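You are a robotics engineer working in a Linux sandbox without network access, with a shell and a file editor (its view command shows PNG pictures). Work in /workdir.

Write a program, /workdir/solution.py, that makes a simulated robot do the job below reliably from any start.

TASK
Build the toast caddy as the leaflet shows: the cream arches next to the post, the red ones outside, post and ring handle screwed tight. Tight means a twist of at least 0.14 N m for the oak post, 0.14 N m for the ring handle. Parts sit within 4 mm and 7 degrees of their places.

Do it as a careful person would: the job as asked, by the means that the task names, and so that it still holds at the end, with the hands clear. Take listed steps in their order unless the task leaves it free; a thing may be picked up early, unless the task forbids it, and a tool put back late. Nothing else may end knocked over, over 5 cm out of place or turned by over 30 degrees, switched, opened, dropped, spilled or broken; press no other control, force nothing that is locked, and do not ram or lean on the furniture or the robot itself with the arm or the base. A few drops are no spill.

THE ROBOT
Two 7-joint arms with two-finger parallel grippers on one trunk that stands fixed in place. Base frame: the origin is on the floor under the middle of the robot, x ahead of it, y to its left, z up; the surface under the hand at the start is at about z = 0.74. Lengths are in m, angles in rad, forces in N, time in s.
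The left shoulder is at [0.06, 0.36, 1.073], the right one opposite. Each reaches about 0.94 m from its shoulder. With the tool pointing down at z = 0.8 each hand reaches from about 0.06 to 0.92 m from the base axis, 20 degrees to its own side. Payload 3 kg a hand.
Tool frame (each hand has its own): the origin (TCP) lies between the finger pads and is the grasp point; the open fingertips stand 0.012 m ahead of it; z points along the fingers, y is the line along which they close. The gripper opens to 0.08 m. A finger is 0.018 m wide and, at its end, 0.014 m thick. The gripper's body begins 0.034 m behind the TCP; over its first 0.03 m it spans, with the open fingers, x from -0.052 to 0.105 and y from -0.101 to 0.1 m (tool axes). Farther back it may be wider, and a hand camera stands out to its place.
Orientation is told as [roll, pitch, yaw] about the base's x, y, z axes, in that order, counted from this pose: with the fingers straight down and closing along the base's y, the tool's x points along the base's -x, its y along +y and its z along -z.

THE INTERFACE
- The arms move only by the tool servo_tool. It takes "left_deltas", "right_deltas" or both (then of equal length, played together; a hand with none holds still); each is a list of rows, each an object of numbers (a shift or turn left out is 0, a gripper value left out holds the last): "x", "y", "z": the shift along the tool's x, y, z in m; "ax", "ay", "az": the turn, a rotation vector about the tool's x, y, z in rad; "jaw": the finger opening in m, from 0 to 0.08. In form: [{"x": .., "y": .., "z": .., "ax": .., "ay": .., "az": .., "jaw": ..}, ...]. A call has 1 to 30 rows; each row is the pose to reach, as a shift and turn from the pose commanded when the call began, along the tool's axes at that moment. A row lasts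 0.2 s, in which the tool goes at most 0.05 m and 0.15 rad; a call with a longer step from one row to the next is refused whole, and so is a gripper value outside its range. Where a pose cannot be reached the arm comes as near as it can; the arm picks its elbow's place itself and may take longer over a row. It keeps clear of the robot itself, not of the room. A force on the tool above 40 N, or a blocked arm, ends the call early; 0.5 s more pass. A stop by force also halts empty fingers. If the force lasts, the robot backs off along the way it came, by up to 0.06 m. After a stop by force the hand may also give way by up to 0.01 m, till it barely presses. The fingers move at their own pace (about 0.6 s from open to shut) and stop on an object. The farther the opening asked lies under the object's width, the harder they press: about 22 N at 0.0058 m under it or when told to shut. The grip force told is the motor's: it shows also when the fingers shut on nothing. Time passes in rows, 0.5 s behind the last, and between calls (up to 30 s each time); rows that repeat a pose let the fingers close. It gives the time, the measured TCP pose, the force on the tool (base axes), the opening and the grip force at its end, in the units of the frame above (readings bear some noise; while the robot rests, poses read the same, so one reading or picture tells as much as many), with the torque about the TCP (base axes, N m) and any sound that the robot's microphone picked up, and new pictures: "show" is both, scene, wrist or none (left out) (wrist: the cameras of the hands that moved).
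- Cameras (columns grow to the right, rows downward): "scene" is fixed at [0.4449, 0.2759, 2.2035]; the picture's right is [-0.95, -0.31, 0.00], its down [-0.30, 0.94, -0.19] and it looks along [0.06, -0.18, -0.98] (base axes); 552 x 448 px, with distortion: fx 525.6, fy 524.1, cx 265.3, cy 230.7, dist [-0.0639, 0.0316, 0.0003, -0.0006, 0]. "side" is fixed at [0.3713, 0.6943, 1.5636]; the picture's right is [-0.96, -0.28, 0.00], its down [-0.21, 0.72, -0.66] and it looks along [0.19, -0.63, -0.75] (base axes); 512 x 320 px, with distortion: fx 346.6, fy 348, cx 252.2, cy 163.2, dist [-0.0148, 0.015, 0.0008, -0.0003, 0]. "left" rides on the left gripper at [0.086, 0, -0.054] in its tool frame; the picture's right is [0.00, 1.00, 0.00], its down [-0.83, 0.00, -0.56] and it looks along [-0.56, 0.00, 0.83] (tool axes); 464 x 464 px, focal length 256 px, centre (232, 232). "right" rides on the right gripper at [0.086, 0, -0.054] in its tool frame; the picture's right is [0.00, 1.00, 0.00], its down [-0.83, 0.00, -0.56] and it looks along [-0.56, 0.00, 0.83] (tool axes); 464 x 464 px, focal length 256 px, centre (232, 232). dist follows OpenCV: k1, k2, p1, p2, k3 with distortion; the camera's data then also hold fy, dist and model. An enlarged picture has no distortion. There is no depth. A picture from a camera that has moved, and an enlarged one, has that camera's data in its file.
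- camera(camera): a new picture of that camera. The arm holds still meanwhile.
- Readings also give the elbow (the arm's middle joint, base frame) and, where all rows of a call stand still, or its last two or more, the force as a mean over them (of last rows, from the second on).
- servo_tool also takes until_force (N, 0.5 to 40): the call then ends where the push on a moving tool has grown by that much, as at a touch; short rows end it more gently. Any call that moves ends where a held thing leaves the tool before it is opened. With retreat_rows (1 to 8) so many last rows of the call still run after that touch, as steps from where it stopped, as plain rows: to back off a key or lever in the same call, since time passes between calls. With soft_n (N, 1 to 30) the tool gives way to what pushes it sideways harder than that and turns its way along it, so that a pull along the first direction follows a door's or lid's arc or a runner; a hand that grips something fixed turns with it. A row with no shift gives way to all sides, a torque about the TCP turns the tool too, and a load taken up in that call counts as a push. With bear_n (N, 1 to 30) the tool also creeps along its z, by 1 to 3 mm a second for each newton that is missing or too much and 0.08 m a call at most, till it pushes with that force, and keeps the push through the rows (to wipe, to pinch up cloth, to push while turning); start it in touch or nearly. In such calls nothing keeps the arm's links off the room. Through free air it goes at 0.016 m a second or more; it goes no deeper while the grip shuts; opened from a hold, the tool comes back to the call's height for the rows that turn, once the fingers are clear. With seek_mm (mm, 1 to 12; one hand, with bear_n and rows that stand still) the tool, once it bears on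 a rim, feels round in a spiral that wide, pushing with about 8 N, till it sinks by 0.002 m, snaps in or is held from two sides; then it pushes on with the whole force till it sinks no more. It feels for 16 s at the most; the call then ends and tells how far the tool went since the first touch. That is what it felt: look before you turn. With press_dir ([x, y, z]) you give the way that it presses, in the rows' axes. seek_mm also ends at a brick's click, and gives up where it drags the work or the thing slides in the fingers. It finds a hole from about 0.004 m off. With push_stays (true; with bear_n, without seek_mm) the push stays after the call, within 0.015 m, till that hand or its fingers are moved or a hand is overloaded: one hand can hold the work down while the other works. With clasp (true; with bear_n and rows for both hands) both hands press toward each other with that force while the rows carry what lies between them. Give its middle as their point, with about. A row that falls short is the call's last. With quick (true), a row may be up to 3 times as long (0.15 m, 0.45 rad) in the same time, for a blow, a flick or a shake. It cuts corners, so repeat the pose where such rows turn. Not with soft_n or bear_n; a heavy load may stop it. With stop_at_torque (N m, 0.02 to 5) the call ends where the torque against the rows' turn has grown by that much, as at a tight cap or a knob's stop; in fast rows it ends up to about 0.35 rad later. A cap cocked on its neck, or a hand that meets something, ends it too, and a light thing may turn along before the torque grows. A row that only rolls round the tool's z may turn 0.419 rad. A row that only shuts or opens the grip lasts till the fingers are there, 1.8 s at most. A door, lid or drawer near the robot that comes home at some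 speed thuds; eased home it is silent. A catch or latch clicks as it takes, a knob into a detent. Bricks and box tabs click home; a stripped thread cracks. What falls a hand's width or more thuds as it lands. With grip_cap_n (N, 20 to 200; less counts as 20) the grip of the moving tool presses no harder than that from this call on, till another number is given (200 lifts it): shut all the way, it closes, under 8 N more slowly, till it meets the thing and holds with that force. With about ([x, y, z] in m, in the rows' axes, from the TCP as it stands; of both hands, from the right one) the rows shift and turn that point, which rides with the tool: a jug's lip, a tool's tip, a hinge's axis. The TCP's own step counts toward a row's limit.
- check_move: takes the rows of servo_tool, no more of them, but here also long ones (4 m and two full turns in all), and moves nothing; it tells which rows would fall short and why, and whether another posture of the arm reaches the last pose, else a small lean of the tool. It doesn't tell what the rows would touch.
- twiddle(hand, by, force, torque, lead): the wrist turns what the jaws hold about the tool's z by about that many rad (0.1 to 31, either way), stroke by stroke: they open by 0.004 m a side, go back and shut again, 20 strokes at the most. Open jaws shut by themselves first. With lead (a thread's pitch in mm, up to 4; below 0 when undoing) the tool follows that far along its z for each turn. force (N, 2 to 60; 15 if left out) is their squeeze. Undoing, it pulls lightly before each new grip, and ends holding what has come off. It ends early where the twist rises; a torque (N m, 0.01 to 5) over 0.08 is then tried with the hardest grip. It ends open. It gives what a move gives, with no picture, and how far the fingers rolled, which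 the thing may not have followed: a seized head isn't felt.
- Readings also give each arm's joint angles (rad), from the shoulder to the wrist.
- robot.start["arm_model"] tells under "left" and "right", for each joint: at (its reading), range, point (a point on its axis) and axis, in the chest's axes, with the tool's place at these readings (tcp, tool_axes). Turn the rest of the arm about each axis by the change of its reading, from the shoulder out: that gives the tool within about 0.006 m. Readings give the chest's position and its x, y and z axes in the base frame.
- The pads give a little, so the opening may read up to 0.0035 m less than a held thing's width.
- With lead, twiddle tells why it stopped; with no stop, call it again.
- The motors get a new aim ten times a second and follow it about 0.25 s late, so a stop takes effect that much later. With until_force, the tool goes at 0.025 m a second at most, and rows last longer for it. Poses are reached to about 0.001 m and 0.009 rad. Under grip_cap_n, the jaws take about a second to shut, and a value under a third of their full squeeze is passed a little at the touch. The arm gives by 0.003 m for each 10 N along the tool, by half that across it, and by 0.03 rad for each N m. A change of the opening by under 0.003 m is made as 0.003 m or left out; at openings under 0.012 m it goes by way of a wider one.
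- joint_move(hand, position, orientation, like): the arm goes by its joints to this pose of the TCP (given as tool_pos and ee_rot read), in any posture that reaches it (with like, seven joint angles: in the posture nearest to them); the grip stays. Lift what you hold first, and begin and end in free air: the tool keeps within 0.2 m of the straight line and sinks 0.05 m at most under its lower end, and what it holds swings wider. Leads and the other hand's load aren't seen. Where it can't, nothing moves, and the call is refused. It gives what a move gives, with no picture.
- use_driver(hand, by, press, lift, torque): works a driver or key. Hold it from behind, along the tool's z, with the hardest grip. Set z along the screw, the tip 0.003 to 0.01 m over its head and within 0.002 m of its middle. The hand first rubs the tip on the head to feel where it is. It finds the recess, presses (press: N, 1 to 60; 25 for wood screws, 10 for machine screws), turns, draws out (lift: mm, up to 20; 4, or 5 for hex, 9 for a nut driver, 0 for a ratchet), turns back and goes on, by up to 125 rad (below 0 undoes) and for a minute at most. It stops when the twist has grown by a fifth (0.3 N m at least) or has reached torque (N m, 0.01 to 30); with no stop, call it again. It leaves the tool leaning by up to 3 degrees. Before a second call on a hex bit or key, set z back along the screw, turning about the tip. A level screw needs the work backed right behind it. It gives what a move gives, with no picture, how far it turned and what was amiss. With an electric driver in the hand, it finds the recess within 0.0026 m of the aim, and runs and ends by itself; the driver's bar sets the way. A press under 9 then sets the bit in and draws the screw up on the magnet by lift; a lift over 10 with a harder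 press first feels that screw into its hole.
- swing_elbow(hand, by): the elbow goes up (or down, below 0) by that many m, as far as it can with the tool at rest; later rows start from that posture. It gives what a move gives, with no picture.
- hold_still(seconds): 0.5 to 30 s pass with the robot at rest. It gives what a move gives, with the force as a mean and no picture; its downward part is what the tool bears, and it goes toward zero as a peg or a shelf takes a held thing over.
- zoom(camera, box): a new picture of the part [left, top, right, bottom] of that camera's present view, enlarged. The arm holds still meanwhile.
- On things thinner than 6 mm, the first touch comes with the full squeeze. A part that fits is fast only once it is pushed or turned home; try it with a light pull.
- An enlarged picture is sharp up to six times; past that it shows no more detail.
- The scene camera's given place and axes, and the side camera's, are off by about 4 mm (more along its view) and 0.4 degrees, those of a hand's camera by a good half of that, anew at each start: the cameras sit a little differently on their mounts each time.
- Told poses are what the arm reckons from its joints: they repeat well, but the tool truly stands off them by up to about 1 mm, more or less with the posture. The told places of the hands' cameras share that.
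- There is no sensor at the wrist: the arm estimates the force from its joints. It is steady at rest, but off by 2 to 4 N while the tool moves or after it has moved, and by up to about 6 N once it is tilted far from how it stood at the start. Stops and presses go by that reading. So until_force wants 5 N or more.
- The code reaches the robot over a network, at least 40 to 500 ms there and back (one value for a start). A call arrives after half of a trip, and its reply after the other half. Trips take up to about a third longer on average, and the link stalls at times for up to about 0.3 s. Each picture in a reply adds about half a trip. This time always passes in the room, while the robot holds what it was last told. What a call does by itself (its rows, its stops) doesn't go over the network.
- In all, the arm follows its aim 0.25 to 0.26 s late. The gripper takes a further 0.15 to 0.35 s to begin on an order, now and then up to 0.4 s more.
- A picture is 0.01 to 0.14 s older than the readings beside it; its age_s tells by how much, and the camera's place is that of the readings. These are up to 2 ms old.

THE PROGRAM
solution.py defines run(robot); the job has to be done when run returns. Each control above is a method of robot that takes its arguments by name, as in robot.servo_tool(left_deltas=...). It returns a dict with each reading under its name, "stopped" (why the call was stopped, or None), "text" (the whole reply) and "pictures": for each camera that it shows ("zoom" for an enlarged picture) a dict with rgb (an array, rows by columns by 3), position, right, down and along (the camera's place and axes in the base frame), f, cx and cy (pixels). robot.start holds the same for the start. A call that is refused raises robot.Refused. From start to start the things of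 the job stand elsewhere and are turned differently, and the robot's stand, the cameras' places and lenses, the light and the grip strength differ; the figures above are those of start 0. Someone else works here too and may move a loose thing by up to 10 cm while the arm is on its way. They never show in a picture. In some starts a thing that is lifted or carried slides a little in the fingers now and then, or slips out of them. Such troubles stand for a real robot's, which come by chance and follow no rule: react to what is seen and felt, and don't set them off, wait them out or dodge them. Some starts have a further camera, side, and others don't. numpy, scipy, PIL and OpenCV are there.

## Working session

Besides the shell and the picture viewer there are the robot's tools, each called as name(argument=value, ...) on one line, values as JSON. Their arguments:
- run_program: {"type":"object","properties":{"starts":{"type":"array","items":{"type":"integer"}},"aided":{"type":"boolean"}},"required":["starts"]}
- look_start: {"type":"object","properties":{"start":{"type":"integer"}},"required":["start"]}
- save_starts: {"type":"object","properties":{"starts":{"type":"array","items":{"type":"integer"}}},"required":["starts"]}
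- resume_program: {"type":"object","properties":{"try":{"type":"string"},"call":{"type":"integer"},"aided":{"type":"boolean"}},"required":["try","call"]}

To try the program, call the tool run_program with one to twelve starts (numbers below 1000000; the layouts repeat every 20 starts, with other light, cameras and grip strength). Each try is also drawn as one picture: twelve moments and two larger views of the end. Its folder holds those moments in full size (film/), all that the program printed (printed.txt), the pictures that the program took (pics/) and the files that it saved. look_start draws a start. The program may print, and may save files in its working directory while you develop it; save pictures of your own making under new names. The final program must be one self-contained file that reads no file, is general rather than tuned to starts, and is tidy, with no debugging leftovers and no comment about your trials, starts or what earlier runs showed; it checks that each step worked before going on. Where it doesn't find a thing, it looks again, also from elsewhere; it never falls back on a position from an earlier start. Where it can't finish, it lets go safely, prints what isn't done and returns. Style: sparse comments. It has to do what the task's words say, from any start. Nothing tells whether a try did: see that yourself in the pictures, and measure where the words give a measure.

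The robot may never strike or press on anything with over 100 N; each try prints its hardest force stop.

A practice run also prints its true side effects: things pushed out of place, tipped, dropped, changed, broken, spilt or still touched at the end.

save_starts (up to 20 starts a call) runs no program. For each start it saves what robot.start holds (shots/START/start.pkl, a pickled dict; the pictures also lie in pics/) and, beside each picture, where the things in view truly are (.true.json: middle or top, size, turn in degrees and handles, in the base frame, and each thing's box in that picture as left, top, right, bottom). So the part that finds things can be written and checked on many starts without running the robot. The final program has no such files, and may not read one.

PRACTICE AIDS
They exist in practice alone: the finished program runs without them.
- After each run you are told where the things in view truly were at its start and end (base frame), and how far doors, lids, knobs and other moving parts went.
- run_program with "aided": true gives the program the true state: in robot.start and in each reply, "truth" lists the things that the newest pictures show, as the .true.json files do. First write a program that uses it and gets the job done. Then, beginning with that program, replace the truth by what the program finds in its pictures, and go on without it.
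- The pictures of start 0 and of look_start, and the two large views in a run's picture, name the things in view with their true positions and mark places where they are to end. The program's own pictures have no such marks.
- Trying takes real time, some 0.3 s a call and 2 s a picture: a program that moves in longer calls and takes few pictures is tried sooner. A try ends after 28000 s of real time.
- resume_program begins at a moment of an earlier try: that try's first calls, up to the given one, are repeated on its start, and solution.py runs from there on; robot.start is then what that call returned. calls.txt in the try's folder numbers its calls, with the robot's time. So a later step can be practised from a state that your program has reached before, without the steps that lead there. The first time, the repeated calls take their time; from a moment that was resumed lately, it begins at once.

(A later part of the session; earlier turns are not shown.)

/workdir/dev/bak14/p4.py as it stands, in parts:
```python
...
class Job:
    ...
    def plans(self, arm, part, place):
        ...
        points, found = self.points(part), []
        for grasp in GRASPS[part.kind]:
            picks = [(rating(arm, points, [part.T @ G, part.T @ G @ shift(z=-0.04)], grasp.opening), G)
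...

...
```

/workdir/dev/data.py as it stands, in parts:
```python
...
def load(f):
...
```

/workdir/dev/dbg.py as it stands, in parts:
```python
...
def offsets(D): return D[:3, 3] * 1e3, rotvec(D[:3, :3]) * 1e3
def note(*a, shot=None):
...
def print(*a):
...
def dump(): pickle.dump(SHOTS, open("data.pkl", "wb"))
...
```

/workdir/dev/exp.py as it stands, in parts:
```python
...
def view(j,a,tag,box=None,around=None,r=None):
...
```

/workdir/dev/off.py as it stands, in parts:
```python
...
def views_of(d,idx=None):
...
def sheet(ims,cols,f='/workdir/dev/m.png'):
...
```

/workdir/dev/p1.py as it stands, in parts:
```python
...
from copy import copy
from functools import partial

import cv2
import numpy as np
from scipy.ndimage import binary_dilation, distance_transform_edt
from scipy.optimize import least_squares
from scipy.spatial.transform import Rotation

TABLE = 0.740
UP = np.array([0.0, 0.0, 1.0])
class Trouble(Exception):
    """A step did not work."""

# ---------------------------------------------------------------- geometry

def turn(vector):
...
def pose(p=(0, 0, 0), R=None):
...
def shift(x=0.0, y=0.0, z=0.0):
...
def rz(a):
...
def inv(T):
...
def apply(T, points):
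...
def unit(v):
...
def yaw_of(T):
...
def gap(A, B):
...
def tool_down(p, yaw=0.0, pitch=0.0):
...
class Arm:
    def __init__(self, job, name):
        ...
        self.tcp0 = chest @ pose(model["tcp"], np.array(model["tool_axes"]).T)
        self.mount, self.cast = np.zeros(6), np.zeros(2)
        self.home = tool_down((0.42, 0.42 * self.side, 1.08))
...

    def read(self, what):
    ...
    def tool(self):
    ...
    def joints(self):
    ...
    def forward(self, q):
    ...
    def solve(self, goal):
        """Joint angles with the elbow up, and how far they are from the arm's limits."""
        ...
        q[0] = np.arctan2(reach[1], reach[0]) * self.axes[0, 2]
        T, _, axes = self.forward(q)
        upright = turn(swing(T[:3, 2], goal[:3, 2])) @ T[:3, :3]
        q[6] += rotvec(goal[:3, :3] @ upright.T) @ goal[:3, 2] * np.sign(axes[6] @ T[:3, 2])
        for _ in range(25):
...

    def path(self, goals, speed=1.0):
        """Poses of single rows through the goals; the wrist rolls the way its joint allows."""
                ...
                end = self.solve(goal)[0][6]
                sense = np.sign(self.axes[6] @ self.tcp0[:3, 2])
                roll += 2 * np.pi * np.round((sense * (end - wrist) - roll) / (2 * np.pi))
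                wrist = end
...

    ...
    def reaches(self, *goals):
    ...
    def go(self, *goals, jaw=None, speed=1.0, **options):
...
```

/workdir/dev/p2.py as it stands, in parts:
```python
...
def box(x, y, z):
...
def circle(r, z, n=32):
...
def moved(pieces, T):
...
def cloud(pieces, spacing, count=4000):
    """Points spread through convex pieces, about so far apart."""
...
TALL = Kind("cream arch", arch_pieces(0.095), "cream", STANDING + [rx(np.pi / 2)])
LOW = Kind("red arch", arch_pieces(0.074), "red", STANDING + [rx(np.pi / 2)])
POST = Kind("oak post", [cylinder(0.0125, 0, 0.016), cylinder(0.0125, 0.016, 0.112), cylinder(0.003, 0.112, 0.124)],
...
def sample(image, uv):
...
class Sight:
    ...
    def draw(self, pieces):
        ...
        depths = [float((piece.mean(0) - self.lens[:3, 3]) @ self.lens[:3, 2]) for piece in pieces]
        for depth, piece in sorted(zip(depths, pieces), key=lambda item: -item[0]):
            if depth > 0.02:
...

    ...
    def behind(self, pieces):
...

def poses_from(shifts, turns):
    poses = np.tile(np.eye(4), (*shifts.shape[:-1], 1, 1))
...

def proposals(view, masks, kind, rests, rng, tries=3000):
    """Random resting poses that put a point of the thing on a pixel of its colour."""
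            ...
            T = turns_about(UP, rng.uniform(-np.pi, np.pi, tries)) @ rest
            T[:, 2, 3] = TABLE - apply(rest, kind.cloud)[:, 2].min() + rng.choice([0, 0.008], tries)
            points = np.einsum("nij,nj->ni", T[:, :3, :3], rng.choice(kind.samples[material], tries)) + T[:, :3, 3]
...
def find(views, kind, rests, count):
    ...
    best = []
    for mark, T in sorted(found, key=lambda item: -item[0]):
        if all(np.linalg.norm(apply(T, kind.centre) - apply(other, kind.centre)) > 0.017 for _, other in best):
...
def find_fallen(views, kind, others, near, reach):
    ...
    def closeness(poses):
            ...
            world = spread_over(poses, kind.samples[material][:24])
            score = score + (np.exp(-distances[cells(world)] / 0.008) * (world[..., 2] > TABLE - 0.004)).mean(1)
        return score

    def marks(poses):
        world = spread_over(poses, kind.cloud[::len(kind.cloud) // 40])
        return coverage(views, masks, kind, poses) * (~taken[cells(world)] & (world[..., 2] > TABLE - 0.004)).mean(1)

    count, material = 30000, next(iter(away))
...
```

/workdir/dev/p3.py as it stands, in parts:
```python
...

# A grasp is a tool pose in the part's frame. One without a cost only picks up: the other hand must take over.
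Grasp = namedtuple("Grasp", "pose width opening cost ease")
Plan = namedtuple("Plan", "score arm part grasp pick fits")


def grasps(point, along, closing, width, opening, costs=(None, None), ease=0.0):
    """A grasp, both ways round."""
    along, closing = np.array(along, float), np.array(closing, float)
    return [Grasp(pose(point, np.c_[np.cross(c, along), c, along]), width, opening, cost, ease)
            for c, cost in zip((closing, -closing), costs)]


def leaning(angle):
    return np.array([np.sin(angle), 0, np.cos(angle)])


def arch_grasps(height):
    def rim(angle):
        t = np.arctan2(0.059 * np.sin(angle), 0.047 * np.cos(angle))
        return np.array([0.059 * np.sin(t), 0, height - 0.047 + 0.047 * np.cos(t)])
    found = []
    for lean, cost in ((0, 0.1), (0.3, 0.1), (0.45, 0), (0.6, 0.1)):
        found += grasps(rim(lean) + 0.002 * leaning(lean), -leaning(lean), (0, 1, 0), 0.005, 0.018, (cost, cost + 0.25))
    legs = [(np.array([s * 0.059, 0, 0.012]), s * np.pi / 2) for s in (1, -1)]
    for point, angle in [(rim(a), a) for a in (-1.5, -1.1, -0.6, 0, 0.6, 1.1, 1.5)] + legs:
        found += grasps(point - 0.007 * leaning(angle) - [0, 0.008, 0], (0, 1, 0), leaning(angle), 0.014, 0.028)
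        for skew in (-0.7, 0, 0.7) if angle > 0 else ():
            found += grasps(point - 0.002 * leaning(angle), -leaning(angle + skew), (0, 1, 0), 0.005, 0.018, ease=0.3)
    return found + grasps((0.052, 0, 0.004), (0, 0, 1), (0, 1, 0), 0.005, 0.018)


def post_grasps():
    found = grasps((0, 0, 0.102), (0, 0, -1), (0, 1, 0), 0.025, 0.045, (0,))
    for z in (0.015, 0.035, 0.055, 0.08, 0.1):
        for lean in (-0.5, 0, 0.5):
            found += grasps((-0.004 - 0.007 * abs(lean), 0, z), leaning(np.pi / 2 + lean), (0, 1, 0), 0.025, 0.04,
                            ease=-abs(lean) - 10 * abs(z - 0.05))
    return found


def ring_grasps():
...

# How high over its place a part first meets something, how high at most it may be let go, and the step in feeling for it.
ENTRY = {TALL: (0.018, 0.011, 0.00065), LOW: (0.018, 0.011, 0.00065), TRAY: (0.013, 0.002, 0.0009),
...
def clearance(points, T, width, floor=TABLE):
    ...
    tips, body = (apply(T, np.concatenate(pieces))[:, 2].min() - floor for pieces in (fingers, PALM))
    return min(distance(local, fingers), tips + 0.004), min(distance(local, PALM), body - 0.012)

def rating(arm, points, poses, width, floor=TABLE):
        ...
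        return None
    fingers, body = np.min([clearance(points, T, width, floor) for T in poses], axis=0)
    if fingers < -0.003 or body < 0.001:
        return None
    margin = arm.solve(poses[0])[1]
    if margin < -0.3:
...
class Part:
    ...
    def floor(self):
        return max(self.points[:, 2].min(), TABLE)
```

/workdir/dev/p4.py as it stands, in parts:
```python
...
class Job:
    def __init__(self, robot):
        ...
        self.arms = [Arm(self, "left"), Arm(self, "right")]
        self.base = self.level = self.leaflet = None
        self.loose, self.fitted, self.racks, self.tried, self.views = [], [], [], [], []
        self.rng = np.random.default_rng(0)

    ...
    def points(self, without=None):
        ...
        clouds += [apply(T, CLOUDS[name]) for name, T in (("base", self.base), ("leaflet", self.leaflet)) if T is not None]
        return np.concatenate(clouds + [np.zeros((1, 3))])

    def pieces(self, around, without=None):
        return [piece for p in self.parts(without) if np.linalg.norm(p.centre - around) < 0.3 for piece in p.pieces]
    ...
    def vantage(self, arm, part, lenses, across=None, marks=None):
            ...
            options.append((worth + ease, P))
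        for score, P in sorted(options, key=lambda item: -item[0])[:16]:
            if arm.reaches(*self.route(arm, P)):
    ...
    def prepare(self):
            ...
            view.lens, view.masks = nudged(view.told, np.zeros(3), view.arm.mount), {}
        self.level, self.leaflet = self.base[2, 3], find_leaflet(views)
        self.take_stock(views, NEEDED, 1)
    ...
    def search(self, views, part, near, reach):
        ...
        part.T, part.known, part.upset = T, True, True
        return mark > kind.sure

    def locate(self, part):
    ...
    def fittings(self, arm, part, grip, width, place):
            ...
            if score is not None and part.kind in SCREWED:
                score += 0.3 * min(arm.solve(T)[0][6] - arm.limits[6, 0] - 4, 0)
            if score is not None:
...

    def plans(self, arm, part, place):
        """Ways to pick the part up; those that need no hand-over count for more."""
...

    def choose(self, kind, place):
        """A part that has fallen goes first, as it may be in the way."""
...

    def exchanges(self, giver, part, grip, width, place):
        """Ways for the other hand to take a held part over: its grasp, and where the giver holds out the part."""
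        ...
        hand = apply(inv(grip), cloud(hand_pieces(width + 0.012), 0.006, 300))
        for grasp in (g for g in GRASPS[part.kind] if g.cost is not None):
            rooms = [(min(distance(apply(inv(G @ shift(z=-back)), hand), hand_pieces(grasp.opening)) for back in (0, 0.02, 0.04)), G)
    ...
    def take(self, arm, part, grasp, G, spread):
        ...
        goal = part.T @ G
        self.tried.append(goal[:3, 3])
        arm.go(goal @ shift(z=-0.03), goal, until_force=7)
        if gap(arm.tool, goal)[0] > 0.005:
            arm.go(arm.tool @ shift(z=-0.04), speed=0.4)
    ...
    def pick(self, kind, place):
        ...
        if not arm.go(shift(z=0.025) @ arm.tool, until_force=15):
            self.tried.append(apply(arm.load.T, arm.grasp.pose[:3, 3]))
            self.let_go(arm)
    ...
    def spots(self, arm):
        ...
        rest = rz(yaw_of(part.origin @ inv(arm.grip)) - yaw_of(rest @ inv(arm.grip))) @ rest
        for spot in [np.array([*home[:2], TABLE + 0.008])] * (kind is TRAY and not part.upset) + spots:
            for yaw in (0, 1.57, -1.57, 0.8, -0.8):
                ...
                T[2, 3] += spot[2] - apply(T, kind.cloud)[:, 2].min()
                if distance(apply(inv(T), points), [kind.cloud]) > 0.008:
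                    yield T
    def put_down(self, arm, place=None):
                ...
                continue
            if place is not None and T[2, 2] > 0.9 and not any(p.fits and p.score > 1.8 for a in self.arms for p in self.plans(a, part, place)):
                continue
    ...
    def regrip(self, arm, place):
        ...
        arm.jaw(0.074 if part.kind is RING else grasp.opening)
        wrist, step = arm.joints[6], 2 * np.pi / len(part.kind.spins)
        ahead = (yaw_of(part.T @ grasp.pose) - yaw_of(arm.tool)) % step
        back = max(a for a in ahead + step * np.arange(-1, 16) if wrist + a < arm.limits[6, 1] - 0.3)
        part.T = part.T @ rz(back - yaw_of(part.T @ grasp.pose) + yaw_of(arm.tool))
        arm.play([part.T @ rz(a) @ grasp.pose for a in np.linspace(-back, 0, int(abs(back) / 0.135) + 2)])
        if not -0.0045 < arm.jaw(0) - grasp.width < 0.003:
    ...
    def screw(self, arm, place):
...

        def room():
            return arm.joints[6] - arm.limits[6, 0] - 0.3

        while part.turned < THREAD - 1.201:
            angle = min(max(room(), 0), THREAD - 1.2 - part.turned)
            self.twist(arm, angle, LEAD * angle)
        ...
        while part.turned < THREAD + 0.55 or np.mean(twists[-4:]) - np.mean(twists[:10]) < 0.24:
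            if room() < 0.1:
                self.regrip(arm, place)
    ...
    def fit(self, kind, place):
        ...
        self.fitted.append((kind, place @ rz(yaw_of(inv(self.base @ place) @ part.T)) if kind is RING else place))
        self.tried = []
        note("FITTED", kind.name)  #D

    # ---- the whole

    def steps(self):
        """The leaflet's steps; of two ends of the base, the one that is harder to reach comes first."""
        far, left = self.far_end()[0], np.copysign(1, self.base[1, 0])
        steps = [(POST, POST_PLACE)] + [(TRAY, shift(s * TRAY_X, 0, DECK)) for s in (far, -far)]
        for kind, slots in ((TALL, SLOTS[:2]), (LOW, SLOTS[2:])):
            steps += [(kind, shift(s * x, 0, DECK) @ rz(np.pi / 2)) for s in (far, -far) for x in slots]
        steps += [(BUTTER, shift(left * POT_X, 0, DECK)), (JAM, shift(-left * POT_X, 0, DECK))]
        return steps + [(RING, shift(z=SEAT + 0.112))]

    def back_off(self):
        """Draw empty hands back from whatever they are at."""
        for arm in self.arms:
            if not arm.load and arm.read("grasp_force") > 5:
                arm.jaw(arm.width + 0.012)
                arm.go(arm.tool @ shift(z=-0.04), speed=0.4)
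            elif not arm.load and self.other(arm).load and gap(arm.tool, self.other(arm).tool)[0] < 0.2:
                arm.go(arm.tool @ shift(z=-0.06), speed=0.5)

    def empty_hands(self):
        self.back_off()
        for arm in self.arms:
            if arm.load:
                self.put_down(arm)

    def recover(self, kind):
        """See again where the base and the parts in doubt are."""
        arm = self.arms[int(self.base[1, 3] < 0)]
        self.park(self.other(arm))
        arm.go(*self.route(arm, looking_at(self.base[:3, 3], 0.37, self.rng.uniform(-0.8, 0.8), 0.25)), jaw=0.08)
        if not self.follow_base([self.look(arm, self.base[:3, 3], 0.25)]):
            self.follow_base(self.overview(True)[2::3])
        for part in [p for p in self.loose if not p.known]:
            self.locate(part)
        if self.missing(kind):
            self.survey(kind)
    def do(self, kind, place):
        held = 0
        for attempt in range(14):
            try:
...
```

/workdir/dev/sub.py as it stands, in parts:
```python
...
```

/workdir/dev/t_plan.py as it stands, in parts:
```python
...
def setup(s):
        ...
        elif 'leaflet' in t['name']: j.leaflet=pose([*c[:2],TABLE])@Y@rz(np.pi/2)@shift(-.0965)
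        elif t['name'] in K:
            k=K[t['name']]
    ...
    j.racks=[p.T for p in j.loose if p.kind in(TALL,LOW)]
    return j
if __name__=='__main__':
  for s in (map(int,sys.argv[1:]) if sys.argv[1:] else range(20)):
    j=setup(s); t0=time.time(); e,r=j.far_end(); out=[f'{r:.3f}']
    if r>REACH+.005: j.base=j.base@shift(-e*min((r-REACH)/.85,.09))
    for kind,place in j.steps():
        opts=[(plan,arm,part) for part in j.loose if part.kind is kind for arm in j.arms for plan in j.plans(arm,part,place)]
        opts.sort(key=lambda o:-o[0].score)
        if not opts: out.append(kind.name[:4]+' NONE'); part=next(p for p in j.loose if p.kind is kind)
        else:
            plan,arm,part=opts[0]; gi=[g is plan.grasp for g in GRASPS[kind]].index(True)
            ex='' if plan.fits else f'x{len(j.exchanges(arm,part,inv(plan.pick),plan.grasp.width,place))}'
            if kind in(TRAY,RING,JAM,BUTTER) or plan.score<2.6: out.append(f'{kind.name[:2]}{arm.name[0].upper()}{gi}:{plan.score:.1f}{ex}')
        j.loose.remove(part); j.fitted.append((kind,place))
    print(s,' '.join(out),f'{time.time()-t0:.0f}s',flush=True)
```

```bash
cd /workdir/dev; cat > ed.py <<'E'
from sub import sub
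s=open('p3.py').read()
a=s.index('# A grasp is a tool pose'); b=s.index('# How high over its place')
s=s[:a]+'''# A grasp is a tool pose in the part's frame. One without a cost only picks up: the other hand must take over.
Grasp = namedtuple("Grasp", "pose width opening cost")
# A pinch is a place for the pads, to be reached from any side. Without a closing line, the part is round there.
Pinch = namedtuple("Pinch", "point closing width ease")
Plan = namedtuple("Plan", "score arm part grasp pick fits")
X, Y = np.eye(3)[:2]


def grip_pose(point, along, closing):
    return pose(point, np.c_[np.cross(closing, along), closing, along])


def grasps(point, along, closing, width, opening, *costs):
    """A grasp one way round, or with two costs both ways."""
    return [Grasp(grip_pose(point, along, way * closing), width, opening, cost) for way, cost in zip((1, -1), costs)]


def leaning(angle):
    return np.array([np.sin(angle), 0, np.cos(angle)])


def on_arch(height, angle):
    """The point of an arch's outer rim that faces this way."""
    t = np.arctan2(0.059 * np.sin(angle), 0.047 * np.cos(angle))
    return np.array([0.059 * np.sin(t), 0, height - 0.047 + 0.047 * np.cos(t)])


def arch_grasps(height):
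    return [grasp for lean, cost in ((0, 0.1), (0.3, 0.1), (0.45, 0), (0.6, 0.1))
            for grasp in grasps(on_arch(height, lean) + 0.002 * leaning(lean), -leaning(lean), Y, 0.005, 0.018, cost, cost + 0.25)]


def arch_pinches(height):
    sites = [(on_arch(height, a) - 0.007 * leaning(a), leaning(a)) for a in (-1.5, -1.1, -0.7, -0.35, 0, 0.35, 0.7, 1.1, 1.5)]
    sites += [(np.array([x, 0, z]), X) for x in (-0.052, 0.052) for z in np.arange(0.009, height - 0.06, 0.02)]
    return [pinch for point, normal in sites for pinch in (Pinch(point, normal, 0.014, 0), Pinch(point, Y, 0.005, 0.2))]


POT_GRASPS = (grasps(0.034 * UP, -UP, Y, 0.052, 0.07, 0) + grasps(0.038 * UP, -UP, Y, 0.052, 0.062, 0.2)
              + grasps(0.034 * UP, -leaning(0.35), Y, 0.052, 0.066, 0.5, 0.5))
GRASPS = {TALL: arch_grasps(0.095), LOW: arch_grasps(0.074), BUTTER: POT_GRASPS, JAM: POT_GRASPS,
          TRAY: [grasp for x, lean, cost in ((0, 0, 0), (0.015, 0, 0.1), (0.015, 0.3, 0.25), (-0.015, 0.3, 0.3))
                 for grasp in grasps((x, 0, 0.017 + 0.005 * lean), -leaning(lean), Y, 0.046, 0.06, cost, cost)],
          POST: grasps(0.102 * UP, -UP, Y, 0.025, 0.045, 0),
          RING: grasps(0.06 * UP, -UP, Y, 0.0075, 0.024, 0) + grasps(0.04 * UP, -UP, X, 0.052, 0.072, 0.6)}

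POT_PINCHES = [Pinch(z * UP, None, 0.052, -20 * z) for z in (0.006, 0.02, 0.033)]
PINCHES = {TALL: arch_pinches(0.095), LOW: arch_pinches(0.074), BUTTER: POT_PINCHES, JAM: POT_PINCHES,
           TRAY: [Pinch((x, 0, 0.0075), Y, 0.046, -10 * abs(x)) for x in (-0.026, -0.013, 0, 0.013, 0.026)]
           + [Pinch((0, y, 0.0075), X, 0.074, -10 * abs(y)) for y in (-0.01, 0, 0.01)]
           + [Pinch((0, y, 0.0075), UP, 0.015, -1) for y in (-0.018, 0.018)],
           POST: [Pinch(z * UP, None, 0.025, -10 * abs(z - 0.045)) for z in np.linspace(0.006, 0.106, 9)],
           RING: [Pinch(z * UP, None, 0.025, 70 * (z - 0.007)) for z in (0.002, 0.007)]
           + [Pinch(0.04 * UP, leaning(a), 0.052, -0.7) for a in (0.97, 1.57, 2.17)]
           + [Pinch(0.04 * UP + 0.022 * leaning(a), closing, 0.0075, -1.2)
              for a in np.linspace(-2, 2, 9) for closing in (leaning(a), Y)]}


def pinch_grasps(part):
    """Grasps from above for a part as it lies, drawn back so far that the fingertips clear the floor; each with its ease."""
    up, floor = part.T[2, :3], part.floor - part.T[2, 3]
    rounds = [apply(rz(np.arctan2(up[1], up[0]) + k * np.pi / 8), Y) for k in range(8)]
    for point, line, width, ease in PINCHES[part.kind]:
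        opening = min(width + 0.014, 0.08)
        for closing in (way * c for c in (rounds if line is None else [line]) for way in (1, -1) if abs(c @ up) < 0.65):
            for lean in (0, -0.25, 0.25, -0.5, 0.5, -0.8, 0.8):
                along = turn(lean * closing) @ unit(closing * (closing @ up) - up)
                tips = apply(grip_pose(point, along, closing), box((-0.009, 0.009), (-opening / 2 - 0.014, opening / 2 + 0.014), (0.012,)))
                back = np.clip((floor + 0.003 - (tips @ up).min()) / -(along @ up), 0, 0.008)
                yield Grasp(grip_pose(point - back * along, along, closing), width, opening, None), ease - 0.7 * abs(lean) - abs(closing @ up)


'''+s[b:]
open('p3.py','w').write(s)
sub('p3.py','tips + 0.004)','tips + 0.002)')
sub('p3.py','''    fingers, body = np.min([clearance(points, T, width, floor) for T in poses], axis=0)
    if fingers < -0.003 or body < 0.001:
        return None
''','''    fingers = body = 1.0
    for T in poses:
        fingers, body = np.minimum((fingers, body), clearance(points, T, width, floor))
        if fingers < -0.0025 or body < 0.002:
            return None
''')
sub('p3.py','max(self.points[:, 2].min(), TABLE)','max(self.points[:, 2].min(), TABLE - 0.002)')
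sub('p2.py','''def poses_from(shifts, turns):''','''def find_boards(views):
    """Points just under the top of the drying boards."""
    grid = np.mgrid[0.1:1.0:0.006, -0.8:0.8:0.006, BOARD:BOARD + 1].transpose(1, 2, 3, 0)[:, :, 0]
    votes = sum(sample(view.mask("teal") - view.mask("wood"), view.project(grid)) * view.shows(grid) for view in views)
    return grid[binary_closing(binary_opening(votes > 0.5, np.ones((3, 3))), np.ones((15, 15)))] - 0.002 * UP


def poses_from(shifts, turns):''')
sub('p1.py','from scipy.ndimage import binary_dilation, distance_transform_edt','from scipy.ndimage import binary_closing, binary_dilation, binary_opening, distance_transform_edt')
sub('p1.py','TABLE = 0.740','TABLE, BOARD = 0.740, 0.748')
sub('p2.py','''T[:, 2, 3] = TABLE - apply(rest, kind.cloud)[:, 2].min() + rng.choice([0, 0.008], tries)''','''T[:, 2, 3] = rng.choice([TABLE, BOARD], tries) - apply(rest, kind.cloud)[:, 2].min()''')
sub('p1.py','''        self.mount, self.cast =''','''        self.sense = int(np.sign(self.axes[6] @ self.tcp0[:3, 2]))
        self.mount, self.cast =''')
sub('p1.py','''                sense = np.sign(self.axes[6] @ self.tcp0[:3, 2])
                roll += 2 * np.pi * np.round((sense * (end''','''                roll += 2 * np.pi * np.round((self.sense * (end''')
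sub('p1.py','''goal[:3, 2] * np.sign(axes[6] @ T[:3, 2])''','''goal[:3, 2] * self.sense''')
sub('p1.py','''        T, _, axes = self.forward(q)
        upright''','''        T = self.forward(q)[0]
        upright''')
sub('p1.py','''    def path(self, goals, speed=1.0):''','''    def winding(self, q):
        """How far the wrist may still roll clockwise, and the other way."""
        return np.abs(self.limits[6] - q[6])[::-self.sense] - 0.3

    def path(self, goals, speed=1.0):''')
sub('p4.py','''min(arm.solve(T)[0][6] - arm.limits[6, 0] - 4, 0)''','''min(arm.winding(arm.solve(T)[0])[0] - 3.7, 0)''')
sub('p4.py','''        wrist, step = arm.joints[6], 2 * np.pi / len(part.kind.spins)
        ahead = (yaw_of(part.T @ grasp.pose) - yaw_of(arm.tool)) % step
        back = max(a for a in ahead + step * np.arange(-1, 16) if wrist + a < arm.limits[6, 1] - 0.3)
        part.T = part.T @ rz(back - yaw_of(part.T @ grasp.pose) + yaw_of(arm.tool))
''','''        room, ahead = arm.winding(arm.joints)[1], yaw_of(part.T @ grasp.pose) - yaw_of(arm.tool)
        back = room - (room - ahead) % (2 * np.pi / len(part.kind.spins))
        part.T = part.T @ rz(back - ahead)
''')
sub('p4.py','''
        def room():
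            return arm.joints[6] - arm.limits[6, 0] - 0.3

''','')
sub('p4.py','''min(max(room(), 0), THREAD''','''min(max(arm.winding(arm.joints)[0], 0), THREAD''')
sub('p4.py','''if room() < 0.1:''','''if arm.winding(arm.joints)[0] < 0.1:''')
sub('p4.py','''        self.base = self.level = self.leaflet = None
''','''        self.base = self.level = self.leaflet = None
        self.boards = np.zeros((1, 3))
''')
sub('p4.py','''clouds + [np.zeros((1, 3))])

    def pieces''','''clouds + [self.boards])

    def pieces''')
sub('p4.py','''self.level, self.leaflet = self.base[2, 3], find_leaflet(views)''','''self.level, self.leaflet, self.boards = self.base[2, 3], find_leaflet(views), find_boards(views)''')
s=open('p4.py').read()
a=s.index('    def plans(self'); b=s.index('    def choose(self')
s=s[:a]+'''    def plans(self, arm, part, place, pinches=False):
        """Ways to pick the part up: with grasps that can fit it, or with any pinch."""
        if part.centre[1] * arm.side < -0.15:
            return []
        points, floor, found = self.points(None if pinches else part), part.floor, []
        points = points[np.linalg.norm(points - part.centre, axis=1) < 0.25]

        def rated(G, opening):
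            T = part.T @ G
            score = rating(arm, points, [T, T @ shift(z=-0.04), shift(z=0.03) @ T], opening, floor)
            if score is not None:
                failures = sum(np.all(np.less(gap(T, other), (0.012, 0.6))) for other in self.tried)
                yield score - failures - np.linalg.norm((self.base @ place)[:3, 3] - arm.points[0]) + self.rng.normal(0, 0.02), G

        if pinches:
            return [Plan(score + ease, arm, part, grasp, G, []) for grasp, ease in pinch_grasps(part)
                    for score, G in rated(grasp.pose, grasp.opening)]
        for grasp in GRASPS[part.kind]:
            picks = best_first(pick for spin in part.kind.spins for pick in rated(spin @ grasp.pose, grasp.opening))[:4]
            fits = self.fittings(arm, part, inv(grasp.pose), grasp.width, place) if picks else []
            for score, G in picks if fits else ():
                both = score, fits[0][0] - 0.6
                found.append(Plan(min(both) + 0.3 * sum(both) - grasp.cost, arm, part, grasp, G, fits))
        return found

'''+s[b:]
a=s.index('    def choose(self'); b=s.index('    def exchanges(self')
s=s[:a]+'''    def options(self, parts, place):
        """Plans, best first: those that fit a part at once, then those for a hand-over, then any."""
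        for plan in best_first(plan for part in parts for arm in self.arms for plan in self.plans(arm, part, place))[:30]:
            self.park(self.other(plan.arm))
            if plan.score > -0.5 and self.reachable(plan.arm, plan.fits, inv(plan.grasp.pose)) is not None:
                yield plan
        plans = best_first(plan for part in parts for arm in self.arms for plan in self.plans(arm, part, place, True))
        for plan in plans[:40]:
            if plan.score > plans[0].score - 1.2 and self.exchanges(plan.arm, plan.part, inv(plan.pick), plan.grasp.width, place):
                yield plan
        yield from plans[:40]

    def choose(self, kind, place):
        """A part that has fallen goes first, as it may be in the way."""
        for upset in (True, False):
            for plan in self.options([p for p in self.loose if p.kind is kind and p.upset == upset], place):
                arm, T = plan.arm, plan.part.T @ plan.pick
                self.park(self.other(arm))
                if arm.reaches(*self.route(arm, T @ shift(z=-0.04)), T):
                    note("chose", arm.name, kind.name, plan.part.centre * 1e3, plan.score, len(plan.fits), plan.grasp.width, plan.grasp.pose[:3, 3] * 1e3, T[:3, 2])  #D
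                    return plan
        for part in self.loose:
            part.known &= part.kind is not kind
        raise Trouble(f"no {kind.name} in sight that can be picked up")

'''+s[b:]
s=s.replace('sorted(found, key=lambda item: -item[0])','best_first(found)').replace('sorted(options, key=lambda item: -item[0])','best_first(options)')
open('p4.py','w').write(s)
sub('p2.py','sorted(found, key=lambda item: -item[0])','best_first(found)')
sub('p2.py','sorted(zip(depths, pieces), key=lambda item: -item[0])','best_first(zip(depths, pieces))')
sub('p1.py','''# ---------------------------------------------------------------- geometry
''','''def best_first(items):
    return sorted(items, key=lambda item: -item[0])


# ---------------------------------------------------------------- geometry
''')
sub('p4.py','for grasp in (g for g in GRASPS[part.kind] if g.cost is not None):','for grasp in GRASPS[part.kind]:')
sub('p4.py','''        self.tried.append(goal[:3, 3])
        arm.go(goal @ shift(z=-0.03), goal, until_force=7)
        if gap(arm.tool, goal)[0] > 0.005:''','''        self.tried.append(goal)
        arm.go(goal @ shift(z=-0.035), until_force=7) and arm.go(goal, speed=0.07, until_force=7)
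        if gap(arm.tool, goal)[0] > 0.006:
            note("met", *offsets(inv(goal) @ arm.tool), arm.read("force"), arm.read("ft_torque"), clearance(self.points(part), goal, grasp.opening))  #D''')
sub('p4.py','''self.tried.append(apply(arm.load.T, arm.grasp.pose[:3, 3]))''','''self.tried.append(arm.load.T @ arm.grasp.pose)''')
sub('p4.py','''[np.array([*home[:2], TABLE + 0.008])]''','''[np.array([*home[:2], BOARD])]''')
sub('p4.py','''if distance(apply(inv(T), points), [kind.cloud]) > 0.008:''','''if distance(apply(inv(T), points[points[:, 2] > spot[2]]), [kind.cloud]) > 0.008:''')
sub('p4.py','''not any(p.fits and p.score > 1.8 for a''','''not any(p.score > 0.9 for a''')
sub('p4.py','return mark > kind.sure\n','return mark > max(kind.sure, 0.22)\n')
E
python ed.py; grep -n "def plans" -A3 p4.py | head; python - <<'E'
import pickle
K=pickle.load(open('/workdir/runs/016_start25/kept.pkl','rb')); print(K[0].keys(), K[0]['true'])
E
```

```text
248:    def plans(self, arm, part, place, pinches=False):
249-        """Ways to pick the part up: with grasps that can fit it, or with any pinch."""
250-        if part.centre[1] * arm.side < -0.15:
251-            return []
dict_keys(['views', 'kind', 'guess', 'near', 'T', 'base', 'leaflet', 'others', 'racks', 'true', 'line']) [{'name': 'oak post', 'centre': [0.566, 0.249, 0.752], 'size': [0.025, 0.025, 0.124], 'yaw': 91.0, 'tilt': 90, 'foot_top_z': [0.736, 0.768]}]
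```

```bash
cd /workdir/dev; cat > ed.py <<'E'
from sub import sub
s=open('p4.py').read()
a=s.index('        def rated(G, opening):'); b=s.index('    def options(self')
s=s[:a]+'''        def rated(grasp, spins):
            for G in (spin @ grasp.pose for spin in spins):
                T = part.T @ G
                score = rating(arm, points, [T, T @ shift(z=-0.04), shift(z=0.03) @ T], grasp.opening, floor)
                if score is not None:
                    yield score, G

        def add(score, grasp, G, fits):
            score -= sum(np.all(np.less(gap(part.T @ G, other), (0.012, 0.6))) for other in self.tried)
            score -= np.linalg.norm((self.base @ place)[:3, 3] - arm.points[0])
            found.append(Plan(score + self.rng.normal(0, 0.02), arm, part, grasp, G, fits))

        for grasp, ease in pinch_grasps(part) if pinches else ():
            for score, G in rated(grasp, [np.eye(4)]):
                add(score + ease, grasp, G, [])
        for grasp in () if pinches else GRASPS[part.kind]:
            picks = best_first(rated(grasp, part.kind.spins))[:4]
            fits = self.fittings(arm, part, inv(grasp.pose), grasp.width, place) if picks else []
            for score, G in picks if fits else ():
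                add(min(score, fits[0][0]) + 0.3 * (score + fits[0][0]) - grasp.cost, grasp, G, fits)
        return found

'''+s[b:]
open('p4.py','w').write(s)
sub('p4.py','p.score > 0.9 for a','p.score > 1.8 for a')
sub('p4.py','plan.score > -0.5 and','plan.score > 0 and')
s=open('t_plan.py').read()
s=s[:s.index("if __name__")].replace("        elif t['name'] in K:","""        elif 'board' in t['name']:
            sx,sy=t['size'][:2]; g=np.mgrid[-sx/2:sx/2:.006,-sy/2:sy/2:.006,0:1].reshape(3,-1).T; j.boards=np.r_[j.boards,apply(pose([*c[:2],.746])@Y,g)]
        elif t['name'] in K:""").replace("    return j\n","""    for a in j.arms: a.reaches=lambda *g:True
    j.park=lambda a:None
    return j
""")
s+='''if __name__=='__main__':
  for s in (map(int,sys.argv[1:]) if sys.argv[1:] else range(20)):
    j=setup(s); t0=time.time(); e,r=j.far_end(); out=[f'{r:.3f}']
    if r>REACH+.005: j.base=j.base@shift(-e*min((r-REACH)/.85,.09))
    for kind,place in j.steps():
        plan=next(j.options([p for p in j.loose if p.kind is kind],place),None)
        if not plan: out.append(kind.name[:4]+' NONE'); part=next(p for p in j.loose if p.kind is kind)
        else:
            arm,part=plan.arm,plan.part
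            ex='' if plan.fits else f'x{len(j.exchanges(arm,part,inv(plan.pick),plan.grasp.width,place))} w{plan.grasp.width*1e3:.0f} z{(part.T@plan.pick)[2,2]:.2f}'
            if ex or plan.score<2.4: out.append(f'{kind.name[:2]}{arm.name[0].upper()}:{plan.score:.1f}{ex}')
        j.loose.remove(part); j.fitted.append((kind,place))
    print(s,' '.join(out),f'{time.time()-t0:.0f}s',flush=True)
'''
open('t_plan.py','w').write(s)
E
python ed.py; python -c "
from truth import truth
print([t for t in truth(0) if 'board' in t['name']])"; (python t_plan.py 0 1 2 3 4 5 6 7 8 9 > a.txt 2>&1 & python t_plan.py 10 11 12 13 14 15 16 17 18 19 > b.txt 2>&1; wait); cat a.txt b.txt
```

```text
[{'name': 'teal drying board', 'centre': [0.594, -0.322, 0.753], 'size': [0.21, 0.31, 0.026], 'yaw': -88.0, 'tilt': 0, 'foot_top_z': [0.74, 0.766], 'box': [0, 204, 28, 246]}]
0 0.779 crR:1.6x0 w74 z-1.00 riR:2.3x32 w25 z-1.00 8s
1 0.567 riR:2.3x9 w25 z-1.00 7s
2 0.637 crR:1.3 crL:1.6x0 w74 z-0.97 riR:2.2x31 w25 z-1.00 9s
3 0.539 crL:1.2x0 w74 z-0.88 riR:1.5x24 w25 z-0.97 6s
4 0.718 riR:2.1x28 w25 z-1.00 7s
5 0.625 riR:1.1x28 w25 z-1.00 7s
6 0.721 crR:2.0x0 w74 z-1.00 riR:2.1x9 w25 z-0.97 9s
7 0.594 crL:1.7 crR:1.2x0 w74 z-1.00 riR:1.9x9 w25 z-1.00 8s
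8 0.520 riR:1.4x9 w25 z-0.97 6s
9 0.660 riR:2.3x31 w25 z-1.00 8s
10 0.797 riR:1.5x31 w25 z-1.00 8s
11 0.810 crR:2.3 riR:2.3x24 w25 z-1.00 7s
12 0.745 riR:2.3x9 w25 z-1.00 7s
13 0.581 crL:1.8x0 w74 z-1.00 riR:0.9x12 w52 z-1.00 8s
14 0.601 riR:2.1x26 w25 z-1.00 7s
15 0.590 riR:1.8x32 w25 z-1.00 7s
16 0.635 crR:1.9x0 w74 z-1.00 crL:1.2x0 w74 z-1.00 riR:2.1x19 w25 z-0.97 11s
17 0.782 crL:1.6 riR:2.2x28 w25 z-1.00 7s
18 0.752 crR:0.8x0 w74 z-0.88 riR:2.1x24 w25 z-0.97 7s
19 0.653 crR:1.8 crL:1.3x0 w74 z-1.00 riR:2.0x8 w25 z-1.00 8s
```

```bash
cd /workdir/dev; cat > t_fall.py <<'E'
from t_plan import *
from scipy.spatial import cKDTree
rng=np.random.default_rng(int(sys.argv[1])); res={}; bad=[]
for s in range(int(sys.argv[1]),20,2):
    j=setup(s); seen=set()
    for kind,place in j.steps():
        part=min((p for p in j.loose if p.kind is kind),key=lambda p:np.linalg.norm(p.centre-(j.base@place)[:3,3]))
        if kind not in seen or kind in ARCHES and rng.random()<.3:
          seen.add(kind); pts=j.points(part); tree=cKDTree(pts); home=part.T; n=0
          while n<(6 if kind in SCREWED else 2):
            u=rng.random(); xy=(1-u)*home[:2,3]+u*(j.base@place)[:2,3]+rng.normal(0,.05,2)
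            rest=kind.rests[0] if kind in(RING,TRAY) else kind.rests[1] if kind in(TALL,LOW,POST) else kind.rests[rng.integers(3)]
            for z in (TABLE,BOARD):
                T=rz(rng.uniform(-3.14,3.14))@rest@pose(-kind.centre); T[:2,3]+=xy; T[2,3]+=z-apply(T,kind.cloud)[:,2].min()
                P=apply(T,kind.cloud); hi=pts[pts[:,2]>z]; d=cKDTree(hi).query(P)[0].min()
                onb=np.linalg.norm(j.boards[:,:2]-xy,axis=1).min()<.005
                if d>.003 and onb==(z==BOARD) and xy[0]>.27: break
            else: continue
            n+=1; part.T=T; t0=time.time()
            plans=[p for a in j.arms for p in j.plans(a,part,place)]; 
            if not plans: plans=[p for a in j.arms for p in j.plans(a,part,place,True)]
            res.setdefault(kind.name,[]).append((len(plans),time.time()-t0))
            if not plans: bad.append((s,kind.name,T,[k.name for k,_ in j.fitted]))
          part.T=home
        j.loose.remove(part); j.fitted.append((kind,place))
for k,v in res.items(): v=np.array(v); print(k,len(v),'none',(v[:,0]==0).sum(),'few',((v[:,0]>0)&(v[:,0]<4)).sum(),'t',v[:,1].mean().round(1))
pickle.dump(bad,open(f'bad{sys.argv[1]}.pkl','wb'))
E
(python t_fall.py 0 > a.txt 2>&1 & python t_fall.py 1 > b.txt 2>&1; wait); cat a.txt b.txt
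```

```text
oak post 60 none 6 few 2 t 1.7
crumb tray 20 none 0 few 1 t 0.2
cream arch 34 none 0 few 2 t 1.0
red arch 40 none 0 few 1 t 0.9
butter pot 20 none 0 few 0 t 1.0
jam pot 20 none 0 few 0 t 1.2
ring handle 60 none 0 few 0 t 1.0
oak post 60 none 4 few 4 t 1.6
crumb tray 20 none 0 few 0 t 0.2
cream arch 30 none 5 few 1 t 1.0
red arch 26 none 0 few 0 t 0.9
butter pot 20 none 0 few 0 t 0.9
jam pot 20 none 0 few 0 t 1.0
ring handle 60 none 0 few 0 t 1.1
```

```bash
cd /workdir/dev; cat > t_bad.py <<'E'
from t_plan import *
def state(s,name,T,fitted):
    j=setup(s)
    for n,(kind,place) in enumerate(j.steps()):
        part=min((p for p in j.loose if p.kind is kind),key=lambda p:np.linalg.norm(p.centre-(j.base@place)[:3,3]))
        if n==len(fitted): part.T=T; return j,part,place
        j.loose.remove(part); j.fitted.append((kind,place))
def top(j,part,extra=(),R=.16,N=300):
    im=np.full((N,N,3),255,np.uint8); c=part.centre; P=j.points(part); P=P[np.argsort(P[:,2])]
    def px(p): return (int(N/2-(p[1]-c[1])/R*N/2),int(N/2-(p[0]-c[0])/R*N/2))
    for p in P:
        h=np.clip((p[2]-.74)/.1,0,1)**.5; cv2.circle(im,px(p),2,(int(230-230*h),int(230-200*h),int(230-100*h)),-1)
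    for p in part.points: cv2.circle(im,px(p),1,(220,0,0),-1)
    for Q in extra:
        for p in Q: cv2.circle(im,px(p),1,(0,160,0),-1)
    cv2.rectangle(im,(0,0),(N-1,N-1),(0,0,0)); return im
if __name__=='__main__':
    bad=pickle.load(open('bad0.pkl','rb'))+pickle.load(open('bad1.pkl','rb')); ims=[]
    for b in bad:
        j,part,place=state(*b); ims.append(top(j,part)); cv2.putText(ims[-1],f'{b[0]} {part.centre[0]:.2f} {part.centre[1]:.2f}',(3,14),0,.5,(0,0,0))
    sheet(ims,5)
E
python t_bad.py
```

```text
(no output)
```

View /workdir/dev/m.png

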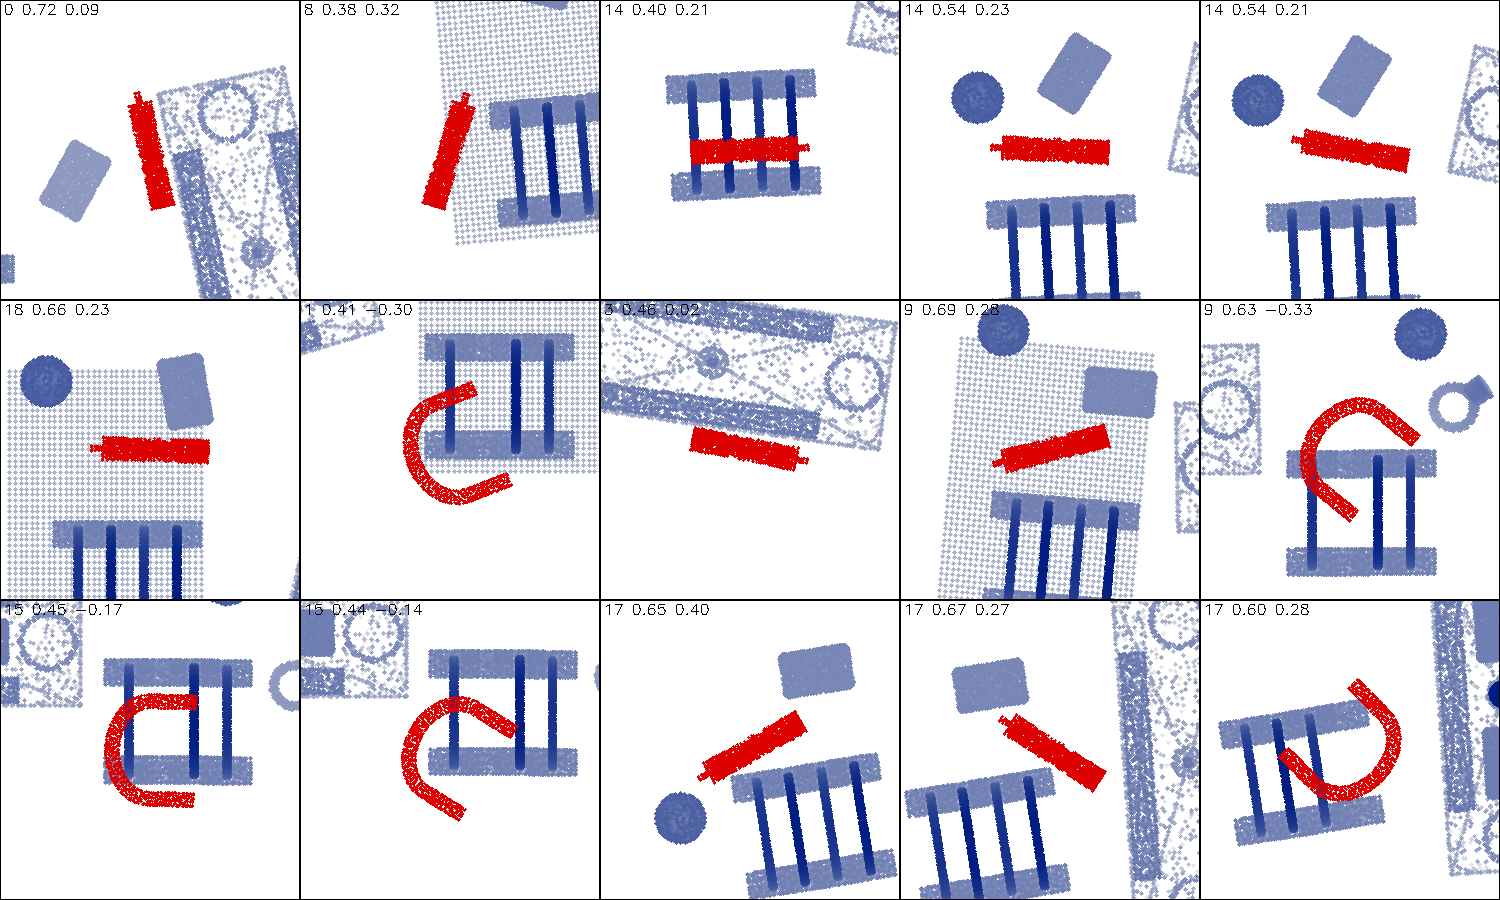

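```bash
cd /workdir/dev; cat > ed.py <<'E'
from sub import sub
sub('p4.py','''        for upset in (True, False):
            for plan in self.options(''','''        for upset in (True, False) if len(self.tried) < 4 else ():
            for plan in self.options(''')
sub('p4.py','''        for part in self.loose:
            part.known &= part.kind is not kind
        raise Trouble(f"no {kind.name} in sight that can be picked up")
''','''        self.tried = []
        for part in (p for p in self.loose if p.kind is kind):
            part.known = False
            if part.upset:
                self.nudge(part, place)
        raise Trouble(f"no {kind.name} in sight that can be picked up")

    def nudges(self, part, place):
        """Ways to slide a hemmed-in part to where it can be gripped: the hand, with its first and last pose."""
        points, centre, body = self.points(part), part.centre, part.points[::3]
        walls = cKDTree(points[points[:, 2] > part.floor + 0.002])
        for far, k in product((0.04, 0.08, 0.13), (0, 4, 1, 3, 5, 7, 2, 6)):
            heading = np.arctan2(part.T[1, 2], part.T[0, 2]) + k * np.pi / 4
            way, side = rz(heading)[:3, :2].T
            room = [walls.query(body + s * way)[0].min() for s in np.arange(0, far + 0.01, 0.005)]
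            if min(room) < min(room[0] - 0.001, 0.004):
                continue
            rear = ((body - centre) @ way)[np.abs((body - centre) @ side) < 0.012].min(initial=0) - 0.022
            point, found = [*(centre + rear * way)[:2], np.clip(centre[2], part.floor + 0.004, part.floor + 0.012) + 0.01], []
            for arm, yaw in product(self.arms, np.arange(8) * np.pi / 4):
                poses = [pose(s * way) @ tool_down(point, heading + yaw) for s in np.linspace(0, far + 0.01, 6)]
                score = rating(arm, points, poses, 0.003, part.floor)
                found += [] if score is None else [(score - np.linalg.norm(centre - arm.points[0]), arm, poses[0], poses[-1])]
            slid, part.T = part.T, pose(far * way) @ part.T
            free = found and sum(len(self.plans(arm, part, place, True)) for arm in self.arms) > 3
            part.T = slid
            yield from (way[1:] for way in best_first(found)[:3] if free)

    def nudge(self, part, place):
        for arm, first, last in self.nudges(part, place):
            self.park(self.other(arm))
            if arm.reaches(*self.route(arm, first), last):
                note("nudge", arm.name, first[:3, 3] * 1e3, last[:3, 3] * 1e3)  #D
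                self.travel(arm, shift(z=0.035) @ first, 0.003)
                if arm.go(first, speed=0.07, until_force=7):
                    arm.go(last, speed=0.09, until_force=8)
                part.T = pose(arm.tool[:3, 3] - first[:3, 3]) @ part.T
                return arm.go(shift(z=0.04) @ arm.tool, speed=0.4)
''')
sub('p4.py','for attempt in range(14):','for attempt in range(20):')
sub('p1.py','from functools import partial\n','from functools import partial\nfrom itertools import product\n')
sub('p1.py','from scipy.spatial.transform','from scipy.spatial import cKDTree\nfrom scipy.spatial.transform')
sub('p2.py','''def proposals(view,''','''def flanks(views, poses, blur):
    """For each pose of the post, which has the table's colour, how clearly its long edges show."""
    axis, total, seen = spread_over(poses, np.outer(np.linspace(0.022, 0.106, 7), UP)), 0, 0
    for view in views:
        side, shown = unit(np.cross(poses[:, None, :3, 2], axis - view.lens[:3, 3])), view.shows(axis)
        for way in (side, -side):
            inner, outer = (sample(view.rgb, view.project(axis + (0.0125 + d) * way)) for d in (-blur, blur))
            total, seen = total + (np.tanh(np.linalg.norm(inner - outer, axis=2) / 30) * shown).mean(1), seen + shown.mean(1)
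    return total / np.maximum(seen, 2)


def proposals(view,''')
sub('p2.py','''            score = score + (np.exp(-distances[cells(world)] / 0.008) * (world[..., 2] > TABLE - 0.004)).mean(1)
        return score
''','''            weight = 0.2 if kind is POST and material == "steel" else 1
            score = score + weight * (np.exp(-distances[cells(world)] / 0.008) * (world[..., 2] > TABLE - 0.004)).mean(1)
        return score * flanks(views, poses, 0.003) * (poses[:, 2, 3] + 0.11 * poses[:, 2, 2] > TABLE + 0.005) if kind is POST else score
''')
sub('p2.py','''        return coverage(views, masks, kind, poses) * (~taken[cells(world)] & (world[..., 2] > TABLE - 0.004)).mean(1)
''','''        score = coverage(views, masks, kind, poses) * (~taken[cells(world)] & (world[..., 2] > TABLE - 0.004)).mean(1)
        return score * np.tanh(2 * flanks(views, poses, 0.0015)) if kind is POST else score
''')
E
cp p2.py p2_old.py; python ed.py; cat > t_find.py <<'E'
from off import *
import pickle
KN={k.name:k for k in NEEDED}
def cases(pat,kinds,most=2):
    for f in sorted(glob.glob(f'/workdir/runs/{pat}/kept.pkl')):
        if not os.path.exists(f.replace('kept','data')): continue
        K=[k for k in pickle.load(open(f,'rb')) if k['kind'] in kinds and k['true']]; cnt={}
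        if K: d=load(f.replace('kept','data'))
        for k in K:
            key=tuple(np.round(k['true'][0]['centre'],2)); cnt[key]=cnt.get(key,0)+1
            if cnt[key]>most: continue
            _,vs=views_of(d,k['views']); others=[Part(KN[n],T) for n,T in k['others']]
            for v in vs: v.hide(moved(STUD,k['base'])+moved(LEAFLET,k['leaflet']))
            vs=[v.behind([q for p in others for q in p.pieces]) for v in vs]
            yield f.split('/')[-2],k,vs,others
if __name__=='__main__':
    for name,k,vs,others in cases(sys.argv[1],sys.argv[2].split(','),int(sys.argv[3])):
        kind=KN[k['kind']]; t0=time.time(); c=np.array(k['true'][0]['centre'])
        found=best_first(find_fallen(vs,kind,np.concatenate([p.points for p in others]),k['near'],0.22 if len(vs)==4 else np.array([.36,.7])))
        print(name,k['line'],'shown',sum(v.shows(c[None])[0] for v in vs),' '.join(f'{m:.2f}/{np.linalg.norm(apply(T,kind.centre)-c)*1e3:.0f}' for m,T in found[:6]),f'{time.time()-t0:.0f}s',flush=True)
E
python t_find.py '016*' 'oak post' 4; cat > t_nudge.py <<'E'
from t_bad import *
bad=pickle.load(open('bad0.pkl','rb'))+pickle.load(open('bad1.pkl','rb')); ims=[]
for b in bad:
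    if b[1]!='oak post': continue
    j,part,place=state(*b); t0=time.time(); n=next(j.nudges(part,place),None)
    ims.append(top(j,part,[apply(T,cloud(hand_pieces(.003)[:8],.008,200)) for T in n[1:]] if n else [],R=.22)); print(b[0],bool(n),round(time.time()-t0),end='; ')
sheet(ims,5)
E
python t_nudge.py
```

```text
016_start20 22 shown 4 0.30/2 0.29/2 0.08/283 0.08/14 0.05/95 0.05/95 2s
016_start22 22 shown 2 0.08/251 0.07/243 0.06/275 0.06/272 0.06/286 0.05/216 2s
016_start22 36 shown 4 0.45/1 0.45/1 0.45/1 0.43/1 0.15/16 0.13/21 2s
016_start22 49 shown 4 0.56/1 0.56/1 0.56/1 0.56/1 0.56/1 0.55/1 2s
016_start23 22 shown 4 0.59/1 0.58/1 0.57/1 0.57/1 0.17/20 0.16/15 2s
016_start25 22 shown 4 0.53/1 0.53/1 0.13/77 0.13/76 0.09/67 0.08/93 2s
016_start25 35 shown 4 0.23/1 0.23/1 0.15/4 0.12/71 0.12/77 0.12/70 2s
016_start25 44 shown 4 0.51/1 0.50/1 0.14/109 0.13/106 0.10/102 0.09/101 2s
016_start25 53 shown 4 0.54/1 0.53/1 0.19/7 0.15/85 0.13/84 0.10/104 2s
016_start28 22 shown 4 0.36/1 0.12/9 0.10/17 0.08/15 0.08/20 0.07/38 2s
016_start28 26 shown 3 0.21/6 0.21/6 0.21/3 0.16/7 0.16/64 0.14/59 4s
016_start28 33 shown 4 0.12/24 0.12/106 0.10/25 0.10/34 0.09/28 0.09/25 2s
016_start28 45 shown 4 0.53/1 0.11/110 0.11/118 0.11/11 0.09/20 0.07/20 2s
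0 True 2; 8 True 6; 14 False 1; 14 True 7; 14 False 2; 18 True 3; 3 False 5; 9 True 3; 17 False 1; 17 False 0; 
```

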